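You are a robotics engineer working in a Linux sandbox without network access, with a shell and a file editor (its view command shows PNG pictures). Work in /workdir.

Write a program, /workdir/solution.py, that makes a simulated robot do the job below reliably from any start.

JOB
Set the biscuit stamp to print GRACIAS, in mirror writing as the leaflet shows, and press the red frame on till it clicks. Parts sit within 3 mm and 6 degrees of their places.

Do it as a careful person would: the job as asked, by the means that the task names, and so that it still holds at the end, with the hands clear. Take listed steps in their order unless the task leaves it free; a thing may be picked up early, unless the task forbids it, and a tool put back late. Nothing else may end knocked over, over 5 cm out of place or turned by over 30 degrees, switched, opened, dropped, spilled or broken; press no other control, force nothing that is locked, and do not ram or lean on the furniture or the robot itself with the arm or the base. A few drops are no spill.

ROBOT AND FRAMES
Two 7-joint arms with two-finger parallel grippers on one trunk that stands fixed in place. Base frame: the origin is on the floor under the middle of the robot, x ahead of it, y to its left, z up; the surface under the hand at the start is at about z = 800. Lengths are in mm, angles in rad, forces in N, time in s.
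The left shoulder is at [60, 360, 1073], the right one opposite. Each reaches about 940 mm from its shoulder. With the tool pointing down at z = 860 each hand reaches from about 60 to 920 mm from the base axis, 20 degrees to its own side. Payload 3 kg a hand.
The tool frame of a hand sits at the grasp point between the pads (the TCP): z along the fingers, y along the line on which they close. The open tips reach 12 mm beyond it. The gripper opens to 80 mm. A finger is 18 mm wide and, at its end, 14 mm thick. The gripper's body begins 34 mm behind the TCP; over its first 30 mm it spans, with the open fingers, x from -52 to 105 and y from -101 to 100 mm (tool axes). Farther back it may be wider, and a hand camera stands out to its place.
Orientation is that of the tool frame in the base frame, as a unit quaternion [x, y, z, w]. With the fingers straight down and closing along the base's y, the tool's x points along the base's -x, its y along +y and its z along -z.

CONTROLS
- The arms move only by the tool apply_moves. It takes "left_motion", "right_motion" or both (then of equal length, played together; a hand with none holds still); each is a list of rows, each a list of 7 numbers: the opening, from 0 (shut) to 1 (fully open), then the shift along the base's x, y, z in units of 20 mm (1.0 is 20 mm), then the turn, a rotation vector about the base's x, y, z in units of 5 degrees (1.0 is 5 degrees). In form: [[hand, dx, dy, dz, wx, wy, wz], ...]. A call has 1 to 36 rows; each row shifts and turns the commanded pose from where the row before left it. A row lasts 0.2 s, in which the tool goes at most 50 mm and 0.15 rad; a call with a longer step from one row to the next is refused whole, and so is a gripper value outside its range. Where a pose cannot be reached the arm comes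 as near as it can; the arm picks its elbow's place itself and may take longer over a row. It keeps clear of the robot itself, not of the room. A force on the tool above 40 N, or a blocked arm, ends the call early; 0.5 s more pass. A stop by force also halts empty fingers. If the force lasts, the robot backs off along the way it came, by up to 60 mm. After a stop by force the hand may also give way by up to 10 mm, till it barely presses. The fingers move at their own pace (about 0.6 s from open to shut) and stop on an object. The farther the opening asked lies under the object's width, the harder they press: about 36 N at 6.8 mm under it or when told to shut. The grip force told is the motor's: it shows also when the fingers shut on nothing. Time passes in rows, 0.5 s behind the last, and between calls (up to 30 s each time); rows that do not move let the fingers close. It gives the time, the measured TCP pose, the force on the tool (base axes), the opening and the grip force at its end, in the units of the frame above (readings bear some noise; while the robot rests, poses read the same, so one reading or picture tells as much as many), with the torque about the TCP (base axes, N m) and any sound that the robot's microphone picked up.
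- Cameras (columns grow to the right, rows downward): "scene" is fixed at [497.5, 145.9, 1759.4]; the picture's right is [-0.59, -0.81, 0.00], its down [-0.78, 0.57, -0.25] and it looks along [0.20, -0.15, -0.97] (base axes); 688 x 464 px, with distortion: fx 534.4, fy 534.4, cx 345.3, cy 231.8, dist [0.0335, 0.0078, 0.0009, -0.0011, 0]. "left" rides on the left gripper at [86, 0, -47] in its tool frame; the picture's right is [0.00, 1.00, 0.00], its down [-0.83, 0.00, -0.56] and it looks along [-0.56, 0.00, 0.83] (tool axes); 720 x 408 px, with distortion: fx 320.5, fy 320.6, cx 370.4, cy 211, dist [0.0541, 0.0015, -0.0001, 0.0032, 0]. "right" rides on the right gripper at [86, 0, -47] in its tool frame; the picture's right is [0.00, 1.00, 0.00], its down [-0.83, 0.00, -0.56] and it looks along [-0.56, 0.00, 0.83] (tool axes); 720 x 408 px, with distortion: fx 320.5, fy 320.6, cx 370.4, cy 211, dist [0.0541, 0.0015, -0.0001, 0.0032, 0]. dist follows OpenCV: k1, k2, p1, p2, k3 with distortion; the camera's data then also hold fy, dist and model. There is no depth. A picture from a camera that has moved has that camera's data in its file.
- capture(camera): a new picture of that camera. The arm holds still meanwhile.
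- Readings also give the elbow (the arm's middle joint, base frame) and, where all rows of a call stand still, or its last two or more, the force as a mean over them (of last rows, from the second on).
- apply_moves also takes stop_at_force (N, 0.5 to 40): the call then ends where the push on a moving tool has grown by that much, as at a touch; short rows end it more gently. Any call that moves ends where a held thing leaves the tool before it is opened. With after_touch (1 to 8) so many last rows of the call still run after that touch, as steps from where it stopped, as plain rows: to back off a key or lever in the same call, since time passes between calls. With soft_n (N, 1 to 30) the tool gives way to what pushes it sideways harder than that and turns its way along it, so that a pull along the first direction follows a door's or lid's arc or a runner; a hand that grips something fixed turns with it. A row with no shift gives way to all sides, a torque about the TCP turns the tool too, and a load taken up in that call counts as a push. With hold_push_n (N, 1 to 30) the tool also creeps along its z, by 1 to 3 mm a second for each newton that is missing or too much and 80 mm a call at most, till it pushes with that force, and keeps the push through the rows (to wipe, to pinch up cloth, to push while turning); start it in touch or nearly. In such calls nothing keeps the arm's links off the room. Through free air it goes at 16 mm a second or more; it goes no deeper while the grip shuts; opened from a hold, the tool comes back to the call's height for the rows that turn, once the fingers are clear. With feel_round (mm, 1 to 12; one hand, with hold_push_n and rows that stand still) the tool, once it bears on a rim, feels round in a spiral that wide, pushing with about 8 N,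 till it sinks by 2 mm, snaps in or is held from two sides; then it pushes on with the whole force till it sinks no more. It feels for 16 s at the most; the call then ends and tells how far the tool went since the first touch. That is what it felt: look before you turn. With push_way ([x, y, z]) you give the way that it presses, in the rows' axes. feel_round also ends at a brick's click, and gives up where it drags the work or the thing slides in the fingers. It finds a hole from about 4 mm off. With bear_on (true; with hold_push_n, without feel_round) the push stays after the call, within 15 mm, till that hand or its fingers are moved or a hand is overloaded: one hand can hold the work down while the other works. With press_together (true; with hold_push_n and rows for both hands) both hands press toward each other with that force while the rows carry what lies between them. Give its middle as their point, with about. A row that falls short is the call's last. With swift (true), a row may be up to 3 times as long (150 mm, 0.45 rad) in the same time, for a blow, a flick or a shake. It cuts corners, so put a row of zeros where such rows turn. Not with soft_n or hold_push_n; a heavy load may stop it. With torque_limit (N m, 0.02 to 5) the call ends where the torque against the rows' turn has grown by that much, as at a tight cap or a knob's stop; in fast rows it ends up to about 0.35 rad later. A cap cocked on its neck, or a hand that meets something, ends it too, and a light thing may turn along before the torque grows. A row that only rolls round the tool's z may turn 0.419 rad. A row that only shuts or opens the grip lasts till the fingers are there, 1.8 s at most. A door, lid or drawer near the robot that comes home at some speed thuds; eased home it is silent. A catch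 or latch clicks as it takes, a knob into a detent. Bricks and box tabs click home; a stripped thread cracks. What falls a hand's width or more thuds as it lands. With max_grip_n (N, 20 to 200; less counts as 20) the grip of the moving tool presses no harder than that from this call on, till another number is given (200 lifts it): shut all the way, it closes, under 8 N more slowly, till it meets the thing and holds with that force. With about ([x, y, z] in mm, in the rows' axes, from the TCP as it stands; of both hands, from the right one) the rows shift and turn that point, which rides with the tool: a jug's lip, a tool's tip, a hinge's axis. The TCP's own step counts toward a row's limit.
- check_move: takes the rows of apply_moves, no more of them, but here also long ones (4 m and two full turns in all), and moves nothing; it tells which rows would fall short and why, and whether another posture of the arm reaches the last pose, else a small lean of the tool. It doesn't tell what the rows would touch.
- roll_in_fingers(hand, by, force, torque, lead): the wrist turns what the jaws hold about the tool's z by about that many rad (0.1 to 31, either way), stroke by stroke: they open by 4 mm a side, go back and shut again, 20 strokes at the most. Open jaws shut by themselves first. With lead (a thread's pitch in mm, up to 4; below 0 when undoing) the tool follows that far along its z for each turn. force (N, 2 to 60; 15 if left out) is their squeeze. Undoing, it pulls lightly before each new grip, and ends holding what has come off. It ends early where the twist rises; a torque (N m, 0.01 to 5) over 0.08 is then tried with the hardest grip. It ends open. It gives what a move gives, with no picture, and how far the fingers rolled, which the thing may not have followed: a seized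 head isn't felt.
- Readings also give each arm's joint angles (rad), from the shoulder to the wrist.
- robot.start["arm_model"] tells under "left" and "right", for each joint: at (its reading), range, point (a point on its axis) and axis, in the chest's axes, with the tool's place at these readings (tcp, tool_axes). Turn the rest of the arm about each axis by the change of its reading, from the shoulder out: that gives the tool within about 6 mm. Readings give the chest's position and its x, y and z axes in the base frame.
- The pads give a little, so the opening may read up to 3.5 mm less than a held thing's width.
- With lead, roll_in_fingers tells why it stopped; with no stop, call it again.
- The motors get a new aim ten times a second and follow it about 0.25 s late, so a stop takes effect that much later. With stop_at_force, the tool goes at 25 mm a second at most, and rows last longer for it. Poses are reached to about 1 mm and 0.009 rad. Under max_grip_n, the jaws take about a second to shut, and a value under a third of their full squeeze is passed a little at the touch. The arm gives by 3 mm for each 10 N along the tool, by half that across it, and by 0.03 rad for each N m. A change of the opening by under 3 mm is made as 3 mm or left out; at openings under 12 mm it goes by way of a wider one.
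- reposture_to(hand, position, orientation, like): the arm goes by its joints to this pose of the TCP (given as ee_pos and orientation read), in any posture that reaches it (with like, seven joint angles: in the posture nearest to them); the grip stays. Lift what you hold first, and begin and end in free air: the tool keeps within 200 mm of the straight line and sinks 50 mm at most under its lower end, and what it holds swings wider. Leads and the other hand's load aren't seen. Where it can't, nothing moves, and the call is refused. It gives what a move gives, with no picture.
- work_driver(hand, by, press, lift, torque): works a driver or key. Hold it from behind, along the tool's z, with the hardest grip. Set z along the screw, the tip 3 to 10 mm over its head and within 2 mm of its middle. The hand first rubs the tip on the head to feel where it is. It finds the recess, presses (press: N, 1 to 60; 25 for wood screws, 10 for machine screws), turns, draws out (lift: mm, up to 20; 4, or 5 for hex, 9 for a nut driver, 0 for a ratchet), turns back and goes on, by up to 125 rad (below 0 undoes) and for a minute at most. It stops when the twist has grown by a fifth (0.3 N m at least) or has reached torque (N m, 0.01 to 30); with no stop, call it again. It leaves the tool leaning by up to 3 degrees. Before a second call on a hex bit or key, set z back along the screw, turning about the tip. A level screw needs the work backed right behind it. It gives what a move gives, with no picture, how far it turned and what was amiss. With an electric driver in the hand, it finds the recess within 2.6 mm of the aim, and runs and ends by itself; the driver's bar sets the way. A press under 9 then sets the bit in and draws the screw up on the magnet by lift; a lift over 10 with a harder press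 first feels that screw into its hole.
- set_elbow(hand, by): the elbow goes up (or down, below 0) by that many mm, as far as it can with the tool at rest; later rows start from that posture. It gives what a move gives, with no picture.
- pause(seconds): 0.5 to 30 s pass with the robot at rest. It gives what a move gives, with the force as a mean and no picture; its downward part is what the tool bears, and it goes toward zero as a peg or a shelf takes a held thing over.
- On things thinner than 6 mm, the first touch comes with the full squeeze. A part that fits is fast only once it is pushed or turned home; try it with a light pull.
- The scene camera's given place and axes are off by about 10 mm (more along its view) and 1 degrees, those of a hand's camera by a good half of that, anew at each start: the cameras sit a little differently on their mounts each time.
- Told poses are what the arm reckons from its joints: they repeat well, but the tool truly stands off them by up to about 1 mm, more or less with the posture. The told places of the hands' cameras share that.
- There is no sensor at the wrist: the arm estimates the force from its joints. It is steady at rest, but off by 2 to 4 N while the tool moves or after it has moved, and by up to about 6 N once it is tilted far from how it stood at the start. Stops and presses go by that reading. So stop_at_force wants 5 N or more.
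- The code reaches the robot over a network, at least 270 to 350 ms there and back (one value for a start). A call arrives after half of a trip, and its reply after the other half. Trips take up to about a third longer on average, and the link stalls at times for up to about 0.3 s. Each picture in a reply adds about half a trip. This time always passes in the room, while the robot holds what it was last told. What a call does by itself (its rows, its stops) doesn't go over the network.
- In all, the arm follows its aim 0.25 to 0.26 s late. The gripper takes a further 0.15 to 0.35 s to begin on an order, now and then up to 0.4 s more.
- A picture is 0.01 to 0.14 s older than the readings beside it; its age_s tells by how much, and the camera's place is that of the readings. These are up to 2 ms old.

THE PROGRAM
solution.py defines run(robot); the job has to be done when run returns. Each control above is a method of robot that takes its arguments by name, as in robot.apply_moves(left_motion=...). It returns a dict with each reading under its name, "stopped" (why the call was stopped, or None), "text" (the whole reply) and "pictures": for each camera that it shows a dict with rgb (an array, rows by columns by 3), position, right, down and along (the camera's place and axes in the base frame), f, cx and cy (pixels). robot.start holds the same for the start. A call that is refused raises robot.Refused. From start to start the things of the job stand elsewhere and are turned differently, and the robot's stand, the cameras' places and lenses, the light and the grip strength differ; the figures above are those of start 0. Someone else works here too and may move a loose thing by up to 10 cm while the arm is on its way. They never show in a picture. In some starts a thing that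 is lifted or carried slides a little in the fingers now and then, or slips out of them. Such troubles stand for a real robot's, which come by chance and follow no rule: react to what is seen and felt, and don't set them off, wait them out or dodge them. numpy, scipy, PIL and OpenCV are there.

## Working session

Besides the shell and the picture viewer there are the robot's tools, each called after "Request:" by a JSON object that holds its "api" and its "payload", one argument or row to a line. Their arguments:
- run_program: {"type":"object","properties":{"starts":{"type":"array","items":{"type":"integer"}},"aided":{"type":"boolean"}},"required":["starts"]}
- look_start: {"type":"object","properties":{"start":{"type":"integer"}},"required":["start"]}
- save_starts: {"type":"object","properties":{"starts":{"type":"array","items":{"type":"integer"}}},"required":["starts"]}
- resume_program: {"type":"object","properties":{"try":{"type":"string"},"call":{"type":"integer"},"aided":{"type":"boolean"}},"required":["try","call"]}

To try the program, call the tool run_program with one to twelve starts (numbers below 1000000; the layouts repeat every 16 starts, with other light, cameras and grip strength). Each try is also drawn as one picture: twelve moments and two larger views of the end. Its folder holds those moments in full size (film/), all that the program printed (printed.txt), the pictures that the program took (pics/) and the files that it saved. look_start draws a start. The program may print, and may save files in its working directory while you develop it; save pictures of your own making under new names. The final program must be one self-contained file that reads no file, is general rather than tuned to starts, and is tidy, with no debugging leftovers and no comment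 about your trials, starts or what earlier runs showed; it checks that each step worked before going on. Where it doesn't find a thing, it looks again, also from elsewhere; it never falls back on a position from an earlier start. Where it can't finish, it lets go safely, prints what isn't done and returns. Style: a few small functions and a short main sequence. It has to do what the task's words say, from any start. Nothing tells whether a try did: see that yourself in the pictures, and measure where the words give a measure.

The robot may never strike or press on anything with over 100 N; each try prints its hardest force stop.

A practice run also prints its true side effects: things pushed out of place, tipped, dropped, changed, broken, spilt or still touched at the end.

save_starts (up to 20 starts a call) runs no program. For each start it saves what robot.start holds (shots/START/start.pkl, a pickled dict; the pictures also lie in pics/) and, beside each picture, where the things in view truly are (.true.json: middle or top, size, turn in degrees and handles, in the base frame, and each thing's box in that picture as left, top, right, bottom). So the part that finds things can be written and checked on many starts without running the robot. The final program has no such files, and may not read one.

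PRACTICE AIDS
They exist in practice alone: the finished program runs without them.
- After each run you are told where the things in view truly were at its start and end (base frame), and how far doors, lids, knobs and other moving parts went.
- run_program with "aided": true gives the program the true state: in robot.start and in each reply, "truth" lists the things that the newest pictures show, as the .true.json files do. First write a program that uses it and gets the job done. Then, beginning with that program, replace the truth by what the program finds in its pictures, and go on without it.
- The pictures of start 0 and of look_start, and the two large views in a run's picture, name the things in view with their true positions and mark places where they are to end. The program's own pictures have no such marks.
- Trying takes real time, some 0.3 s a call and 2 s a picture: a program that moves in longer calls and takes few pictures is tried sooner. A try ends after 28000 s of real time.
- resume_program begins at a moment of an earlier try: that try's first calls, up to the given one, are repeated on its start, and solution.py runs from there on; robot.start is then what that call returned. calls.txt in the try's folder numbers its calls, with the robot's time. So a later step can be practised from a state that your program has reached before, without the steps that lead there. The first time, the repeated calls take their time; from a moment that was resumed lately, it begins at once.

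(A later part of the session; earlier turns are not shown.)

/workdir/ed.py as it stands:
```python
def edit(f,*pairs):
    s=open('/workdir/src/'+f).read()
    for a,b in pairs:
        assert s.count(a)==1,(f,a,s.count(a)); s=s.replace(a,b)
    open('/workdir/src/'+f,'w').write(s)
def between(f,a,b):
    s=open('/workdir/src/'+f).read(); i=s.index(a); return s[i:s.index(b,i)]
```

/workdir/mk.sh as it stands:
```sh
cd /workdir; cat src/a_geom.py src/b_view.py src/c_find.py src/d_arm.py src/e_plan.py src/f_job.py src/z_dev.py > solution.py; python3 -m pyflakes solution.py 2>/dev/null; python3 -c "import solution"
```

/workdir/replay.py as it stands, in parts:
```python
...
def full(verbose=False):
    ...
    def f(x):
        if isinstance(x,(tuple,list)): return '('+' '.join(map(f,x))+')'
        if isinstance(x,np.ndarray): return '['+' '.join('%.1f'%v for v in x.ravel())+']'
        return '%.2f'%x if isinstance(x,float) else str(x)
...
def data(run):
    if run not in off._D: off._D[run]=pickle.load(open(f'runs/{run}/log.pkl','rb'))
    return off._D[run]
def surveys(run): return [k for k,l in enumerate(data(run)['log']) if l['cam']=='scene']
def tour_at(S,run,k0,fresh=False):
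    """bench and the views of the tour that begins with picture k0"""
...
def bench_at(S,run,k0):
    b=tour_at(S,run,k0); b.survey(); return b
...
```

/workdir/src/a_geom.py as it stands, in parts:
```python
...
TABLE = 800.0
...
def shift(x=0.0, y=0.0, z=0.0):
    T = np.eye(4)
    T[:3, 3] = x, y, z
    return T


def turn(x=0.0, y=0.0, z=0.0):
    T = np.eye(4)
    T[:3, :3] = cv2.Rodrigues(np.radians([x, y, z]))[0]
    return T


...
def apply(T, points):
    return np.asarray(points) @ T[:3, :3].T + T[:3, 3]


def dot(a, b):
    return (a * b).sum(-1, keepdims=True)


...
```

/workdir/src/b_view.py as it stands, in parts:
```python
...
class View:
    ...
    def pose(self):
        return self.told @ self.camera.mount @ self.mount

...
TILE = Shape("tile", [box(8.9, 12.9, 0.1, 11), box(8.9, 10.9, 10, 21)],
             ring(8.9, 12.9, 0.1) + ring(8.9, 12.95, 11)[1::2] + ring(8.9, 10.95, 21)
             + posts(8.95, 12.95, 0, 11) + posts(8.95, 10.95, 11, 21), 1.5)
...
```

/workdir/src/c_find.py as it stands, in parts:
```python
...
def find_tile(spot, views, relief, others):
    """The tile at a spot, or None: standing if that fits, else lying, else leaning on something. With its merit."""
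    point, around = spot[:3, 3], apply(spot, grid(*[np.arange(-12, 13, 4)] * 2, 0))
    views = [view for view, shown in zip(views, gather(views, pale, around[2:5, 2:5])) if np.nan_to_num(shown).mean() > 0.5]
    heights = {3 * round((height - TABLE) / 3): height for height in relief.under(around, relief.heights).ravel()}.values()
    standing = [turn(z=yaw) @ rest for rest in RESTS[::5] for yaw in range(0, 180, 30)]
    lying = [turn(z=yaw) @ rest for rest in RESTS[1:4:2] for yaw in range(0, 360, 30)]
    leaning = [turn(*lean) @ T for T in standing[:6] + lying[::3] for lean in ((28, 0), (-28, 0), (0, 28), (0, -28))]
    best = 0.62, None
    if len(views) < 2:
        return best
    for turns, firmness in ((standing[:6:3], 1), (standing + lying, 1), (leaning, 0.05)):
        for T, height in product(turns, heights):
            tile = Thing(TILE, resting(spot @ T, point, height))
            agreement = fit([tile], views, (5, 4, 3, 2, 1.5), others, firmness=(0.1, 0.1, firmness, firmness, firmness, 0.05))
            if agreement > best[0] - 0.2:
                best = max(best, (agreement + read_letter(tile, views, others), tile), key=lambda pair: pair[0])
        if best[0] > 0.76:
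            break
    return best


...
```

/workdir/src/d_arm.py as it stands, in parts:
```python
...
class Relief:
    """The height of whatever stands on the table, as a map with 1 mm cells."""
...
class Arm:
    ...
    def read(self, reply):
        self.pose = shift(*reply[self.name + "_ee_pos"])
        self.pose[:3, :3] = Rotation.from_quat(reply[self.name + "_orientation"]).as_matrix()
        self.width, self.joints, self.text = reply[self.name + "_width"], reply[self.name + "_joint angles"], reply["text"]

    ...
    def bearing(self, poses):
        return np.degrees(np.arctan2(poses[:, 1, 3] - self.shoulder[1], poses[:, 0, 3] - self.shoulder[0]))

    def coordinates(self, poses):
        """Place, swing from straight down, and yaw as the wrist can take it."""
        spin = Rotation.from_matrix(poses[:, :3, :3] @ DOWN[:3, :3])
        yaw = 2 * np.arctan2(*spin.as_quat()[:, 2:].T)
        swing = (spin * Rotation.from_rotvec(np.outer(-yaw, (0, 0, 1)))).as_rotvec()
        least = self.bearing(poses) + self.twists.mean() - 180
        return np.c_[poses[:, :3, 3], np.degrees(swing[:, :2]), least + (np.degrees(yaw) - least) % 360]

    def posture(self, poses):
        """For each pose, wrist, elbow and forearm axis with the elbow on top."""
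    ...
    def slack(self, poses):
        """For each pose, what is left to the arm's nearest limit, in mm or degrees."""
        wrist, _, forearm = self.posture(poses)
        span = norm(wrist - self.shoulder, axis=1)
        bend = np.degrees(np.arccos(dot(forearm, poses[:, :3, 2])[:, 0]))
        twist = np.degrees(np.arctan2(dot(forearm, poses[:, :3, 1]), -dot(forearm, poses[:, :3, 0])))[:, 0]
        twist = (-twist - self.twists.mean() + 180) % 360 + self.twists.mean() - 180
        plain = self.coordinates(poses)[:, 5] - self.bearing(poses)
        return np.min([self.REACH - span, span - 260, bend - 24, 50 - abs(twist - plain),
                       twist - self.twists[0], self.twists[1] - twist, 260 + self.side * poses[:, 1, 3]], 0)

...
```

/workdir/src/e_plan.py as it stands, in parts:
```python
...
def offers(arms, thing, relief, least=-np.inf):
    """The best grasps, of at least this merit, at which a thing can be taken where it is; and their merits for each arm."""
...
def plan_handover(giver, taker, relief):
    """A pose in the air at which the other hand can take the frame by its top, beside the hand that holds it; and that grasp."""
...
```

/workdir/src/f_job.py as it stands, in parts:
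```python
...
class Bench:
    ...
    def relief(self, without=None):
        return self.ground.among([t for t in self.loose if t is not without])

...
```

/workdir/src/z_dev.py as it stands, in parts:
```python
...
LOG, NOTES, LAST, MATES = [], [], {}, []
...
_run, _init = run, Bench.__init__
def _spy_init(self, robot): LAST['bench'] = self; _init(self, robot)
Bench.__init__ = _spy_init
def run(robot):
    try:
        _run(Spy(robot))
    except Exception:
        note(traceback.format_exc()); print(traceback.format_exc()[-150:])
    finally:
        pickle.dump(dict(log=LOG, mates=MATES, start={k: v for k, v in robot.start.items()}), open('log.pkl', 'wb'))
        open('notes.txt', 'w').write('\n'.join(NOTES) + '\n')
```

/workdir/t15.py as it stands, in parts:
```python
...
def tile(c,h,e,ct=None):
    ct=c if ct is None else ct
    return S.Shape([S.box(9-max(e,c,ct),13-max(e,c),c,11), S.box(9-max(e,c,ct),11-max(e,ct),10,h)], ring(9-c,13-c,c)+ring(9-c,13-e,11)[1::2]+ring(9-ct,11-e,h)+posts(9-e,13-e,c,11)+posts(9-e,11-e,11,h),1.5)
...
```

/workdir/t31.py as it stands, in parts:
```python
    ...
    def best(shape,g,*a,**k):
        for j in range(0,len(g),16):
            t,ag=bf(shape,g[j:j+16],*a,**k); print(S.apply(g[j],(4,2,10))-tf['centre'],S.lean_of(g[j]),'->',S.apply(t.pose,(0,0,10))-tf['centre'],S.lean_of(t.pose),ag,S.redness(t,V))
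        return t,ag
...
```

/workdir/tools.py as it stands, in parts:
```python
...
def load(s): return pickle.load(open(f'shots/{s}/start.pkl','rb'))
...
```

```bash
cd /workdir && cat > e1.py <<'E'
from ed import *
edit('c_find.py',("            if agreement > best[0] - 0.2:","            if agreement > best[0] - 0.2 and apply(tile.pose, TILE.corners)[:, 2].min() > min(heights) - 4:"))
edit('z_dev.py',("def _spy_init(self, robot): LAST['bench'] = self; _init(self, robot)","""def _spy_init(self, robot):
    LAST['bench'] = self; now = robot.start
    if now.get('clock', 0) > 1:
        robot.start = pickle.load(open('/workdir/runs/%s/log.pkl' % open('/workdir/resume.txt').read().strip(), 'rb'))['start']; LAST['start'] = robot.start
    _init(self, robot)
    if now.get('clock', 0) > 1:
        self.ground = Relief(np.full(Relief.SIZE, TABLE + 70, np.float32))
        for a in self.arms: a.read(now); a.aim, a.settled = a.pose, 0"""),
("start={k: v for k, v in robot.start.items()}","start={k: v for k, v in LAST.get('start', robot.start).items()}"))
E
python3 e1.py && sh mk.sh; echo 023_start9 > resume.txt
cat > t33.py <<'E'
from replay import *
S=full(True)
b=bench_at(S,'023_start9',surveys('023_start9')[2]); f=b.frame
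for roll in (0,90,-90):
    f.pose=P=(f.pose if roll==0 else S.shift(z=12)@P0@S.shift(z=10)@S.turn(roll)@S.shift(z=-10)); P0=P if roll==0 else P0
    ch,m=S.offers(b.arms,f,b.relief(f)); print(len(ch),m.max(1))
    for a in (0,1):
        g=ch[m[a].argmax()]; giver,taker=b.arms[a],b.arms[1-a]; giver.grasp,giver.hold=g,S.inv(g.pose)
        try:
            p,g2=S.plan_handover(giver,taker,b.relief(f)); print(roll,giver.name,g.pose[:3,3],giver.coordinates((p@g.pose)[None])[0],giver.slack((p@g.pose)[None]),taker.coordinates((p@g2.pose)[None])[0],taker.slack((p@g2.pose)[None]),g2.pose[:3,3])
        except S.NoWay as e: print(e)
E
export OMP_NUM_THREADS=1 OPENBLAS_NUM_THREADS=1; python3 t33.py
```

```text
survey block 0.75 [0.0 60.4 38.6 -0.1 -0.1 -0.0]
survey frame 0.62 [-9.3 -32.6 18.4 -176.9 -0.2 -0.1]
SURVEY PEU (0 1 2 3 4 5 6)
8 [-0.67 -1.12]
the hands can't pass the frame to each other
the hands can't pass the frame to each other
24 [-0.23 -0.18]
the hands can't pass the frame to each other
the hands can't pass the frame to each other
24 [-0.23 -0.18]
the hands can't pass the frame to each other
the hands can't pass the frame to each other
```

```bash
cd /workdir && cat > t34.py <<'E'
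from replay import *
S=full(True)
b=tour_at(S,'023_start9',0)
for arm in b.arms:
    print(arm.name,arm.twists,arm.sense)
    for x in (450,650):
      for spin in range(0,360,45):
        T=(S.shift(x,0,1020)@S.turn(-90*arm.side)@S.turn(z=spin)@S.DOWN)[None]
        w,e,f=arm.posture(T); bend=np.degrees(np.arccos(S.dot(f,T[:,:3,2])[:,0])); tw=np.degrees(np.arctan2(S.dot(f,T[:,:3,1]),-S.dot(f,T[:,:3,0])))[:,0]
        print(x,spin,'cam',T[0,:3,0].round(1),'co',arm.coordinates(T)[0,3:].round(),'slack',arm.slack(T).round(),'bend',bend.round(),'tw',(-tw).round(),'plain',(arm.coordinates(T)[:,5]-arm.bearing(T)).round(),w.round(),e.round())
m=data('023_start9')['start']['arm_model']['left']; print(np.array(m['range']))
E
export OMP_NUM_THREADS=1 OPENBLAS_NUM_THREADS=1; python3 t34.py | head -24
```

```text
left [-193.  103.] [-1.  1.]
450 0 cam [-1. -0. -0.] co [-90.  -0.   0.] slack [-53.] bend [78.] tw [-61.] plain [43.] [[ 407.  207. 1097.]] [[ 159.  316. 1381.]]
450 45 cam [-0.7 -0.   0.7] co [-90.  -0.  45.] slack [-53.] bend [78.] tw [-16.] plain [88.] [[ 407.  207. 1097.]] [[ 159.  316. 1381.]]
450 90 cam [-0. -0.  1.] co [-90.   0.  90.] slack [-53.] bend [78.] tw [29.] plain [133.] [[ 407.  207. 1097.]] [[ 159.  316. 1381.]]
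450 135 cam [ 0.7 -0.   0.7] co [ -90.    0. -225.] slack [-207.] bend [78.] tw [74.] plain [-182.] [[ 407.  207. 1097.]] [[ 159.  316. 1381.]]
450 180 cam [ 1. -0.  0.] co [ -90.    0. -180.] slack [-207.] bend [78.] tw [119.] plain [-137.] [[ 407.  207. 1097.]] [[ 159.  316. 1381.]]
450 225 cam [ 0.7 -0.  -0.7] co [ -90.    0. -135.] slack [-53.] bend [78.] tw [164.] plain [-92.] [[ 407.  207. 1097.]] [[ 159.  316. 1381.]]
450 270 cam [ 0. -0. -1.] co [-90.   0. -90.] slack [-53.] bend [78.] tw [-151.] plain [-47.] [[ 407.  207. 1097.]] [[ 159.  316. 1381.]]
450 315 cam [-0.7 -0.  -0.7] co [-90.  -0. -45.] slack [-53.] bend [78.] tw [-106.] plain [-2.] [[ 407.  207. 1097.]] [[ 159.  316. 1381.]]
650 0 cam [-1. -0. -0.] co [-90.  -0.   0.] slack [-29.] bend [79.] tw [-47.] plain [31.] [[ 591.  207. 1085.]] [[ 279.  297. 1307.]]
650 45 cam [-0.7 -0.   0.7] co [-90.  -0.  45.] slack [-29.] bend [79.] tw [-2.] plain [76.] [[ 591.  207. 1085.]] [[ 279.  297. 1307.]]
650 90 cam [-0. -0.  1.] co [-90.   0.  90.] slack [-29.] bend [79.] tw [43.] plain [121.] [[ 591.  207. 1085.]] [[ 279.  297. 1307.]]
650 135 cam [ 0.7 -0.   0.7] co [ -90.    0. -225.] slack [-231.] bend [79.] tw [88.] plain [-194.] [[ 591.  207. 1085.]] [[ 279.  297. 1307.]]
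650 180 cam [ 1. -0.  0.] co [ -90.    0. -180.] slack [-231.] bend [79.] tw [133.] plain [-149.] [[ 591.  207. 1085.]] [[ 279.  297. 1307.]]
650 225 cam [ 0.7 -0.  -0.7] co [ -90.    0. -135.] slack [-29.] bend [79.] tw [178.] plain [-104.] [[ 591.  207. 1085.]] [[ 279.  297. 1307.]]
650 270 cam [ 0. -0. -1.] co [-90.   0. -90.] slack [-29.] bend [79.] tw [-137.] plain [-59.] [[ 591.  207. 1085.]] [[ 279.  297. 1307.]]
650 315 cam [-0.7 -0.  -0.7] co [-90.  -0. -45.] slack [-29.] bend [79.] tw [-92.] plain [-14.] [[ 591.  207. 1085.]] [[ 279.  297. 1307.]]
right [-103.  193.] [ 1. -1.]
450 0 cam [-1.  0. -0.] co [90. -0. -0.] slack [-53.] bend [78.] tw [61.] plain [-43.] [[ 407. -207. 1097.]] [[ 159. -316. 1381.]]
450 45 cam [-0.7  0.  -0.7] co [90. -0. 45.] slack [-53.] bend [78.] tw [106.] plain [2.] [[ 407. -207. 1097.]] [[ 159. -316. 1381.]]
450 90 cam [-0.  0. -1.] co [90.  0. 90.] slack [-53.] bend [78.] tw [151.] plain [47.] [[ 407. -207. 1097.]] [[ 159. -316. 1381.]]
450 135 cam [ 0.7  0.  -0.7] co [ 90.   0. 135.] slack [-53.] bend [78.] tw [-164.] plain [92.] [[ 407. -207. 1097.]] [[ 159. -316. 1381.]]
450 180 cam [ 1.  0. -0.] co [ 90.   0. 180.] slack [-207.] bend [78.] tw [-119.] plain [137.] [[ 407. -207. 1097.]] [[ 159. -316. 1381.]]
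450 225 cam [0.7 0.  0.7] co [ 90.   0. 225.] slack [-207.] bend [78.] tw [-74.] plain [182.] [[ 407. -207. 1097.]] [[ 159. -316. 1381.]]
```

```bash
cd /workdir && sed -i 's/50 - abs(twist - plain)/115 - abs(twist - plain)/' src/d_arm.py && export OMP_NUM_THREADS=1 OPENBLAS_NUM_THREADS=1; python3 t33.py; sh mk.sh
```

```text
survey block 0.75 [0.0 60.4 38.6 -0.1 -0.1 -0.0]
survey frame 0.62 [-9.3 -32.6 18.4 -176.9 -0.2 -0.1]
SURVEY PEU (0 1 2 3 4 5 6)
8 [-0.67 -1.12]
0 left [0. 0. 2.] [600.  -2. 980. -90.   0.  90.] [26.16] [ 600.  -17. 1035.   90.    0.  -90.] [32.48] [-55.   0.  17.]
0 right [-0.  0.  2.] [600.   2. 980.  90.   0. -90.] [26.15] [ 600.   17. 1035.  -90.    0.  -90.] [32.49] [55.  0. 17.]
24 [-0.23 -0.18]
90 left [-55.  -2.  10.] [ 705.  -10.  982.   -0.    0. -180.] [38.29] [595. -17. 980.  90.  -0.  -0.] [26.73] [55.  0. 17.]
90 right [-55.68  -3.38  10.  ] [ 544.32   10.   1023.38    0.    -10.    180.  ] [23.22] [ 655.   17. 1020.  -90.   -0.    0.] [37.81] [55.  0. 17.]
24 [-0.23 -0.18]
-90 left [-55.   2.  10.] [495. -10. 982.  -0.  -0.   0.] [26.43] [605. -17. 980.  90.  -0.  -0.] [28.] [55.  0. 17.]
-90 right [-55.68   3.38  10.  ] [ 655.68   10.   1023.38    0.     10.      0.  ] [37.53] [ 545.   17. 1020.  -90.   -0.    0.] [24.48] [55.  0. 17.]
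```

```bash
cd /workdir && ls && cat mk.sh && wc -l src/* && cat resume.txt && ls -d runs/* 2>/dev/null | tail -20
```

```text
brief.py
dbg.py
devlib.py
e1.py
ed.py
fake.py
letters.pkl
m1.pkl
m1.py
m2.py
meas.py
mk.sh
mkx.sh
o0.txt
o1.txt
off.py
pics
replay.py
resume.txt
runs
shots
solution.py
src
src_v1
src_v2
src_v3
start0
t1.py
t10.py
t11.py
t12.py
t13.py
t14.py
t15.py
t16.py
t17.py
t18.py
t19.py
t2.py
t20.py
t21.py
t22.py
t23.py
t24.py
t25.py
t26.py
t27.py
t28.py
t29.py
t3.py
t30.py
t31.py
t32.py
t33.py
t34.py
t4.py
t5.py
t6.py
t7.py
t8.py
t9.py
things
things.pkl
tools.py
v
cd /workdir; cat src/a_geom.py src/b_view.py src/c_find.py src/d_arm.py src/e_plan.py src/f_job.py src/z_dev.py > solution.py; python3 -m pyflakes solution.py 2>/dev/null; python3 -c "import solution"
   96 src/a_geom.py
  249 src/b_view.py
  307 src/c_find.py
   17 src/c_find0.py
   75 src/core0.py
  286 src/d_arm.py
  200 src/e_plan.py
  465 src/f_job.py
   21 src/x_elbow.py
   24 src/x_state.py
   54 src/x_survey.py
    9 src/x_try.py
   52 src/z_dev.py
 1855 total
023_start9
runs/021_start12
runs/021_start15
runs/021_start2
runs/021_start6
runs/021_start7
runs/021_start8
runs/022_start12
runs/022_start13
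runs/022_start3
runs/022_start4
runs/022_start6
runs/023_start0
runs/023_start12
runs/023_start13
runs/023_start14
runs/023_start3
runs/023_start4
runs/023_start5
runs/023_start6
runs/023_start9
```

```bash
cd /workdir && cat src/a_geom.py src/b_view.py
```

```text
"""Set the biscuit stamp to GRACIAS and press its frame on.

Lengths are in mm, angles in degrees, and poses are 4 x 4 matrices in the base frame.
"""
from collections import Counter, namedtuple
from contextlib import suppress
from copy import copy
from itertools import product

import cv2
import numpy as np
from numpy.linalg import inv, norm
from scipy.ndimage import map_coordinates
from scipy.spatial.transform import Rotation

WORD = "GRACIAS"
TABLE = 800.0
ROUNDS = 6


class Trouble(Exception):
    """A step did not go as planned."""


class NoWay(Trouble):
    """A step can't be planned as things stand."""


# ---------------------------------------------------------------- geometry

def shift(x=0.0, y=0.0, z=0.0):
    T = np.eye(4)
    T[:3, 3] = x, y, z
    return T


def turn(x=0.0, y=0.0, z=0.0):
    T = np.eye(4)
    T[:3, :3] = cv2.Rodrigues(np.radians([x, y, z]))[0]
    return T


def placed(T, point):
    """The orientation of T at another point."""
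    return shift(*(point - T[:3, 3])) @ T


def nudged(T, step):
    """T shifted by step[:3] and turned about its origin by step[3:], in base axes."""
    return placed(turn(*step[3:]) @ T, T[:3, 3] + step[:3])


def step_between(A, B):
    spin = Rotation.from_matrix(B[:3, :3] @ A[:3, :3].T).as_rotvec()
    return np.r_[B[:3, 3] - A[:3, 3], np.degrees(spin)]


def apply(T, points):
    return np.asarray(points) @ T[:3, :3].T + T[:3, 3]


def dot(a, b):
    return (a * b).sum(-1, keepdims=True)


def unit(a):
    return a / norm(a, axis=-1, keepdims=True)


def lean_of(T):
    """The angle between the z axis of T and straight up."""
    return np.degrees(np.arccos(np.clip(T[2, 2], -1, 1)))


def box(x, y, z0, z1):
    return (-x, -y, z0), (x, y, z1)


def walls(x, y, inner_x, inner_y, z0, z1):
    """The four boxes round an opening."""
    return [((-x, -y, z0), (x, -inner_y, z1)), ((-x, inner_y, z0), (x, y, z1)),
            ((-x, -y, z0), (-inner_x, y, z1)), ((inner_x, -y, z0), (x, y, z1))]


def corners(boxes):
    return np.array([c for low, high in boxes for c in product(*zip(low, high))], float)


def lattice(low, high, gap):
    """Points on the faces of a box."""
    axes = [np.linspace(a, b, int(np.ceil((b - a) / gap)) + 1) for a, b in zip(low, high)]
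    points = np.array(list(product(*axes)))
    return points[((points == low) | (points == high)).any(1)]


DOWN = turn(y=180)


# ---------------------------------------------------------------- pictures

def sample(image, uv):
    maps = uv.reshape(-1, uv.shape[-2], 2).astype(np.float32)
    values = cv2.remap(image, maps, None, cv2.INTER_LINEAR, borderMode=cv2.BORDER_REPLICATE)
    return values.reshape(uv.shape[:-1] + image.shape[2:])


def told_pose(picture):
    u, _, vt = np.linalg.svd(np.array([picture[k] for k in ("right", "down", "along")]).T)
    T = shift(*picture["position"])
    T[:3, :3] = u @ vt
    return T


class Camera:
    """A camera, with the corrections for its place and its colour cast."""

    FIRMNESS = (0.3, 0.3, 0.3, 2, 2, 2)

    def __init__(self, robot, name):
        self.robot, self.name, self.mount, self.cast = robot, name, np.eye(4), (0, 0)

    def look(self):
        return View(self, self.robot.capture(camera=self.name)["pictures"][self.name])


class View:
    """One picture with its geometry."""

    FIRMNESS = (2, 2, 2, 12, 12, 12)

    def __init__(self, camera, picture):
        self.camera, self.told, self.mount = camera, told_pose(picture), np.eye(4)
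        self.focal = np.array([picture["f"], picture["fy"]])
        self.centre = np.array([picture["cx"], picture["cy"]])
        self.dist = picture["dist"]
        self.image = cv2.GaussianBlur(picture["rgb"].astype(np.float32), (0, 0), 0.6)
        log = np.log(self.image + 8)
        self.blue = log[..., 2] - log[..., 1]
        self.warmth = log[..., 0] - log[..., 1] + 0.6 * self.blue
        self.maps = {}
        self.uncover()

    def map(self, colour):
        if (colour, self.camera.cast) not in self.maps:
            self.maps[colour, self.camera.cast] = colour(self).astype(np.float32)
        return self.maps[colour, self.camera.cast]

    @property
    def pose(self):
        return self.told @ self.camera.mount @ self.mount

    def project(self, points):
        local = apply(inv(self.pose), points)
        x, y = (local[..., i] / np.maximum(local[..., 2], 1) for i in (0, 1))
        k1, k2, p1, p2, k3 = self.dist
        r2 = np.minimum(x * x + y * y, 4)
        gain = 1 + r2 * (k1 + r2 * (k2 + r2 * k3))
        return self.centre + self.focal * np.stack([x * gain + 2 * p1 * x * y + p2 * (r2 + 2 * x * x),
                                                    y * gain + 2 * p2 * x * y + p1 * (r2 + 2 * y * y)], -1)

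    def uncover(self):
        self.open = np.pad(np.ones(np.subtract(self.blue.shape, 8), np.float32), 4)

    def outline(self, points):
        return cv2.convexHull(self.project(points).clip(-3000, 3000).round().astype(np.int32))

    def cover(self, points):
        """Mark the outline of these points as not to be looked at."""
        cv2.fillConvexPoly(self.open, self.outline(points), 0)

    def without(self, thing):
        view = copy(self)
        view.open = self.open.copy()
        view.cover(apply(thing.pose, thing.shape.corners))
        return view

    def shows(self, uv):
        return sample(self.open, uv) > 0.99


def ramp(values, low, high):
    return np.clip((values - low) / (high - low), 0, 1)


def green(view):
    return ramp(view.warmth - view.camera.cast[0], -0.2, -0.4)


def scarlet(view):
    return ramp(view.warmth - view.camera.cast[0], 0.4, 0.7)


def foreign(view):
    """Neither board nor table; nan where the frame is in the way."""
    colour = (1 - green(view)) * ramp(view.warmth - view.camera.cast[0], 0.2, 0.1)
    return np.where(scarlet(view) > 0.3, np.nan, colour)


def pale(view):
    """Paler than wood and dough."""
    return foreign(view) * ramp(view.blue - view.camera.cast[1], -0.42, -0.28)


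def cream(view):
    """Pale like a tile, not bluish like the tray."""
    return pale(view) * ramp(view.blue - view.camera.cast[1], -0.02, -0.08)


def dark(view):
    return -view.image.mean(2)


def grid(xs, ys, z):
    return np.stack(np.broadcast_arrays(xs[:, None], ys[None], z), -1).astype(float)


# ---------------------------------------------------------------- fitting shapes to edges

def ring(x, y, z, middle=0.0):
    points = [(middle + i * x, j * y, z) for i, j in ((-1, -1), (1, -1), (1, 1), (-1, 1))]
    return [(points[i - 1], points[i]) for i in range(4)]


def posts(x, y, z0, z1):
    return [((i, j, z0), (i, j, z1)) for i in (-x, x) for j in (-y, y)]


class Shape:
    """The boxes that make up a part, and points along the edges that show in the given tone."""

    def __init__(self, name, boxes, edges=(), gap=10, tone=lambda view: view.image):
        self.name, self.boxes, self.corners, self.tone = name, np.array(boxes, float), corners(boxes), tone
        self.hull = lattice(self.corners.min(0), self.corners.max(0), 9)
        points, ways = [], []
        for a, b in np.array(edges, float):
            count = max(2, round(norm(b - a) / gap))
            points += list(np.linspace(a, b, count + 2)[1:-1])
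            ways += [(b - a) / norm(b - a)] * count
        self.points, self.ways = np.array(points), np.array(ways)


class Thing:
    def __init__(self, shape, pose, letter=None):
        self.shape, self.pose, self.letter = shape, pose, letter

    @property
    def place(self):
        return self.pose[:3, 3]

    def hides(self, points, eye):
        T = inv(self.pose)
        points = apply(T, points)[:, None]
        ray = apply(T, eye) - points + 1e-9
        a, b = (self.shape.boxes[:, 0] + 0.15 - points) / ray, (self.shape.boxes[:, 1] - 0.15 - points) / ray
        enter, leave = np.minimum(a, b).max(2), np.maximum(a, b).min(2)
        return ((leave > np.maximum(enter, 0)) & (enter < 1)).any(1)


def stamp(filled):
    """The wooden block with its tray, and with tiles in these pockets."""
    boxes = [box(95, 28, -39, -12), box(81, 17, -13, -9.1)] + walls(81, 17.5, 75.5, 13.5, -13, 0)
    boxes += [((x + 9.5, -17, -13), (x + 12.5, 17, 0)) for x in POCKETS[1:]]
    edges = ring(81, 17.5, 0) + ring(81, 17.5, -12) + posts(81, 17.5, -12, 0)
    for index, x in enumerate(POCKETS):
        if index in filled:
            boxes += list(TILE.boxes + (x, 0, -9))
        edges += ring(8.9, 10.95, 12, x) if index in filled else ring(9.5, 13.5, 0, x) + ring(9.5, 13.5, -9, x)
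    return Shape("block", boxes, edges, 2)


POCKETS = range(66, -67, -22)  # the first letter is on the right, as a stamp prints mirrored
BOARD = Shape("board", [box(220, 140, -11.5, -0.5)], ring(220, 140, -0.5) + ring(220, 140, -11), 10, lambda v: 150 * v.warmth)
LEAFLET = Shape("leaflet", [box(210, 163, -1, 0)], ring(210, 163, 0), 10, lambda v: 150 * v.warmth)
TILE = Shape("tile", [box(8.9, 12.9, 0.1, 11), box(8.9, 10.9, 10, 21)],
             ring(8.9, 12.9, 0.1) + ring(8.9, 12.95, 11)[1::2] + ring(8.9, 10.95, 21)
             + posts(8.95, 12.95, 0, 11) + posts(8.95, 10.95, 11, 21), 1.5)
BLOCK = stamp([])
TRAY = Shape("tray", [box(95, 28, -39, -12), box(81, 17.5, -13, -0.1)], ring(81, 17.5, 0), 3, lambda v: 150 * v.blue)
FRAME = Shape("frame", walls(85.5, 22.3, 77, 12.5, 16, 19.5) + walls(85.5, 22.3, 82.5, 19.5, 0, 17),
              ring(85.5, 22.3, 0) + ring(85.5, 22.3, 19.5) + posts(85.5, 22.3, 0, 19.5)
              + ring(77, 12.5, 19.5) + ring(77, 12.5, 16) + ring(82.5, 19.5, 0), 3)


def edge_offsets(image, uv, normal, reach):
    """How far along each normal the nearest clear edge lies, and whether there is one."""
    steps = np.arange(-reach - 1, reach + 1.01, 0.5)
    line, side = uv[:, None] + normal[:, None] * steps[:, None], normal[:, None, ::-1] * (-1.2, 1.2)
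    profile = sum(sample(image, line + k * side) for k in (-1, 0, 1)).reshape(len(uv), len(steps), -1) / 3
    slope, steps = norm(profile[:, 2:] - profile[:, :-2], axis=2), steps[2:-2]
    a, b, c = slope[:, :-2], slope[:, 1:-1], slope[:, 2:]
    merit = np.where((b >= a) & (b >= c) & (b > 4), np.minimum(b, 25) * np.exp(-(steps / reach) ** 2), 0)
    best = np.arange(len(uv)), merit.argmax(1)
    a, b, c = a[best], b[best], c[best]
    return steps[best[1]] + 0.25 * (a - c) / np.minimum(a - 2 * b + c, -1e-6), merit[best] > 0


def edge_terms(thing, view, reach, others):
    """Offsets of a thing's edges in a picture, and how they change as the thing moves."""
    points = apply(thing.pose, thing.shape.points)
    uv = view.project(points)
    seen = view.shows(uv)
    for other in [thing] + [o for o in others if o is not thing]:
        seen[seen] = ~other.hides(points[seen], view.pose[:3, 3])
    if not seen.any():
        return np.zeros((0, 3)), np.zeros((0, 3)), np.zeros(0), 0
    points, uv = points[seen], uv[seen]
    slopes = (view.project(points[:, None] + 0.1 * np.eye(3)) - uv[:, None]) / 0.1
    along = np.einsum("ni,nij->nj", thing.shape.ways[seen] @ thing.pose[:3, :3].T, slopes)
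    normal = along[:, ::-1] * (1, -1) / norm(along, axis=1)[:, None]
    offset, found = edge_offsets(thing.shape.tone(view), uv, normal, reach)
    return points[found], np.einsum("nij,nj->ni", slopes, normal)[found], offset[found], len(points)


def fit(things, views, reaches, others=(), cameras=(), firmness=(0.1, 0.1, 0.1, 0.05, 0.05, 0.05)):
    """Move things, and the mounts of these cameras or views, till the edges lie on those in the pictures.

    Returns the share of the edge points that then agree.
    """
    first = [t.pose for t in things]
    prior = np.r_[np.tile(firmness, len(things)), np.ravel([c.FIRMNESS for c in cameras])] ** 2
    for reach in reaches:
        rows, offsets, total = [], [], 0
        for (i, thing), view in product(enumerate(things), views):
            points, slope, offset, count = edge_terms(thing, view, reach, others)
            row = np.zeros((len(points), len(things) + len(cameras), 6))
            row[:, i] = np.c_[slope, np.radians(np.cross(points - thing.place, slope))]
            for j, camera in enumerate(cameras, len(things)):
                if camera in (view, view.camera):
                    axes, eye = view.pose[:3, :3], view.pose[:3, 3]
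                    row[:, j] = -np.c_[slope @ axes, np.radians(np.cross(points - eye, slope)) @ axes]
            rows.append(row.reshape(len(points), len(prior)))
            offsets.append(offset)
            total += count
        J, offset = np.concatenate(rows), np.concatenate(offsets)
        gone = np.concatenate([step_between(T, t.pose) for T, t in zip(first, things)]
                              + [step_between(np.eye(4), c.mount) for c in cameras])
        step = np.zeros(len(prior))
        for _ in range(6):
            weight = 1 / (1 + ((offset - J @ step) / max(0.4, reach / 3)) ** 2)
            step = np.linalg.solve(J.T @ (J * weight[:, None]) + np.diag(prior), J.T @ (weight * offset) - prior * gone)
        for thing, part in zip(things, step.reshape(-1, 6)):
            thing.pose = nudged(thing.pose, part)
        for camera, part in zip(cameras, step.reshape(-1, 6)[len(things):]):
            camera.mount = camera.mount @ nudged(np.eye(4), part)
    return (abs(offset - J @ step) < 0.8).sum() / (total + 20)
```

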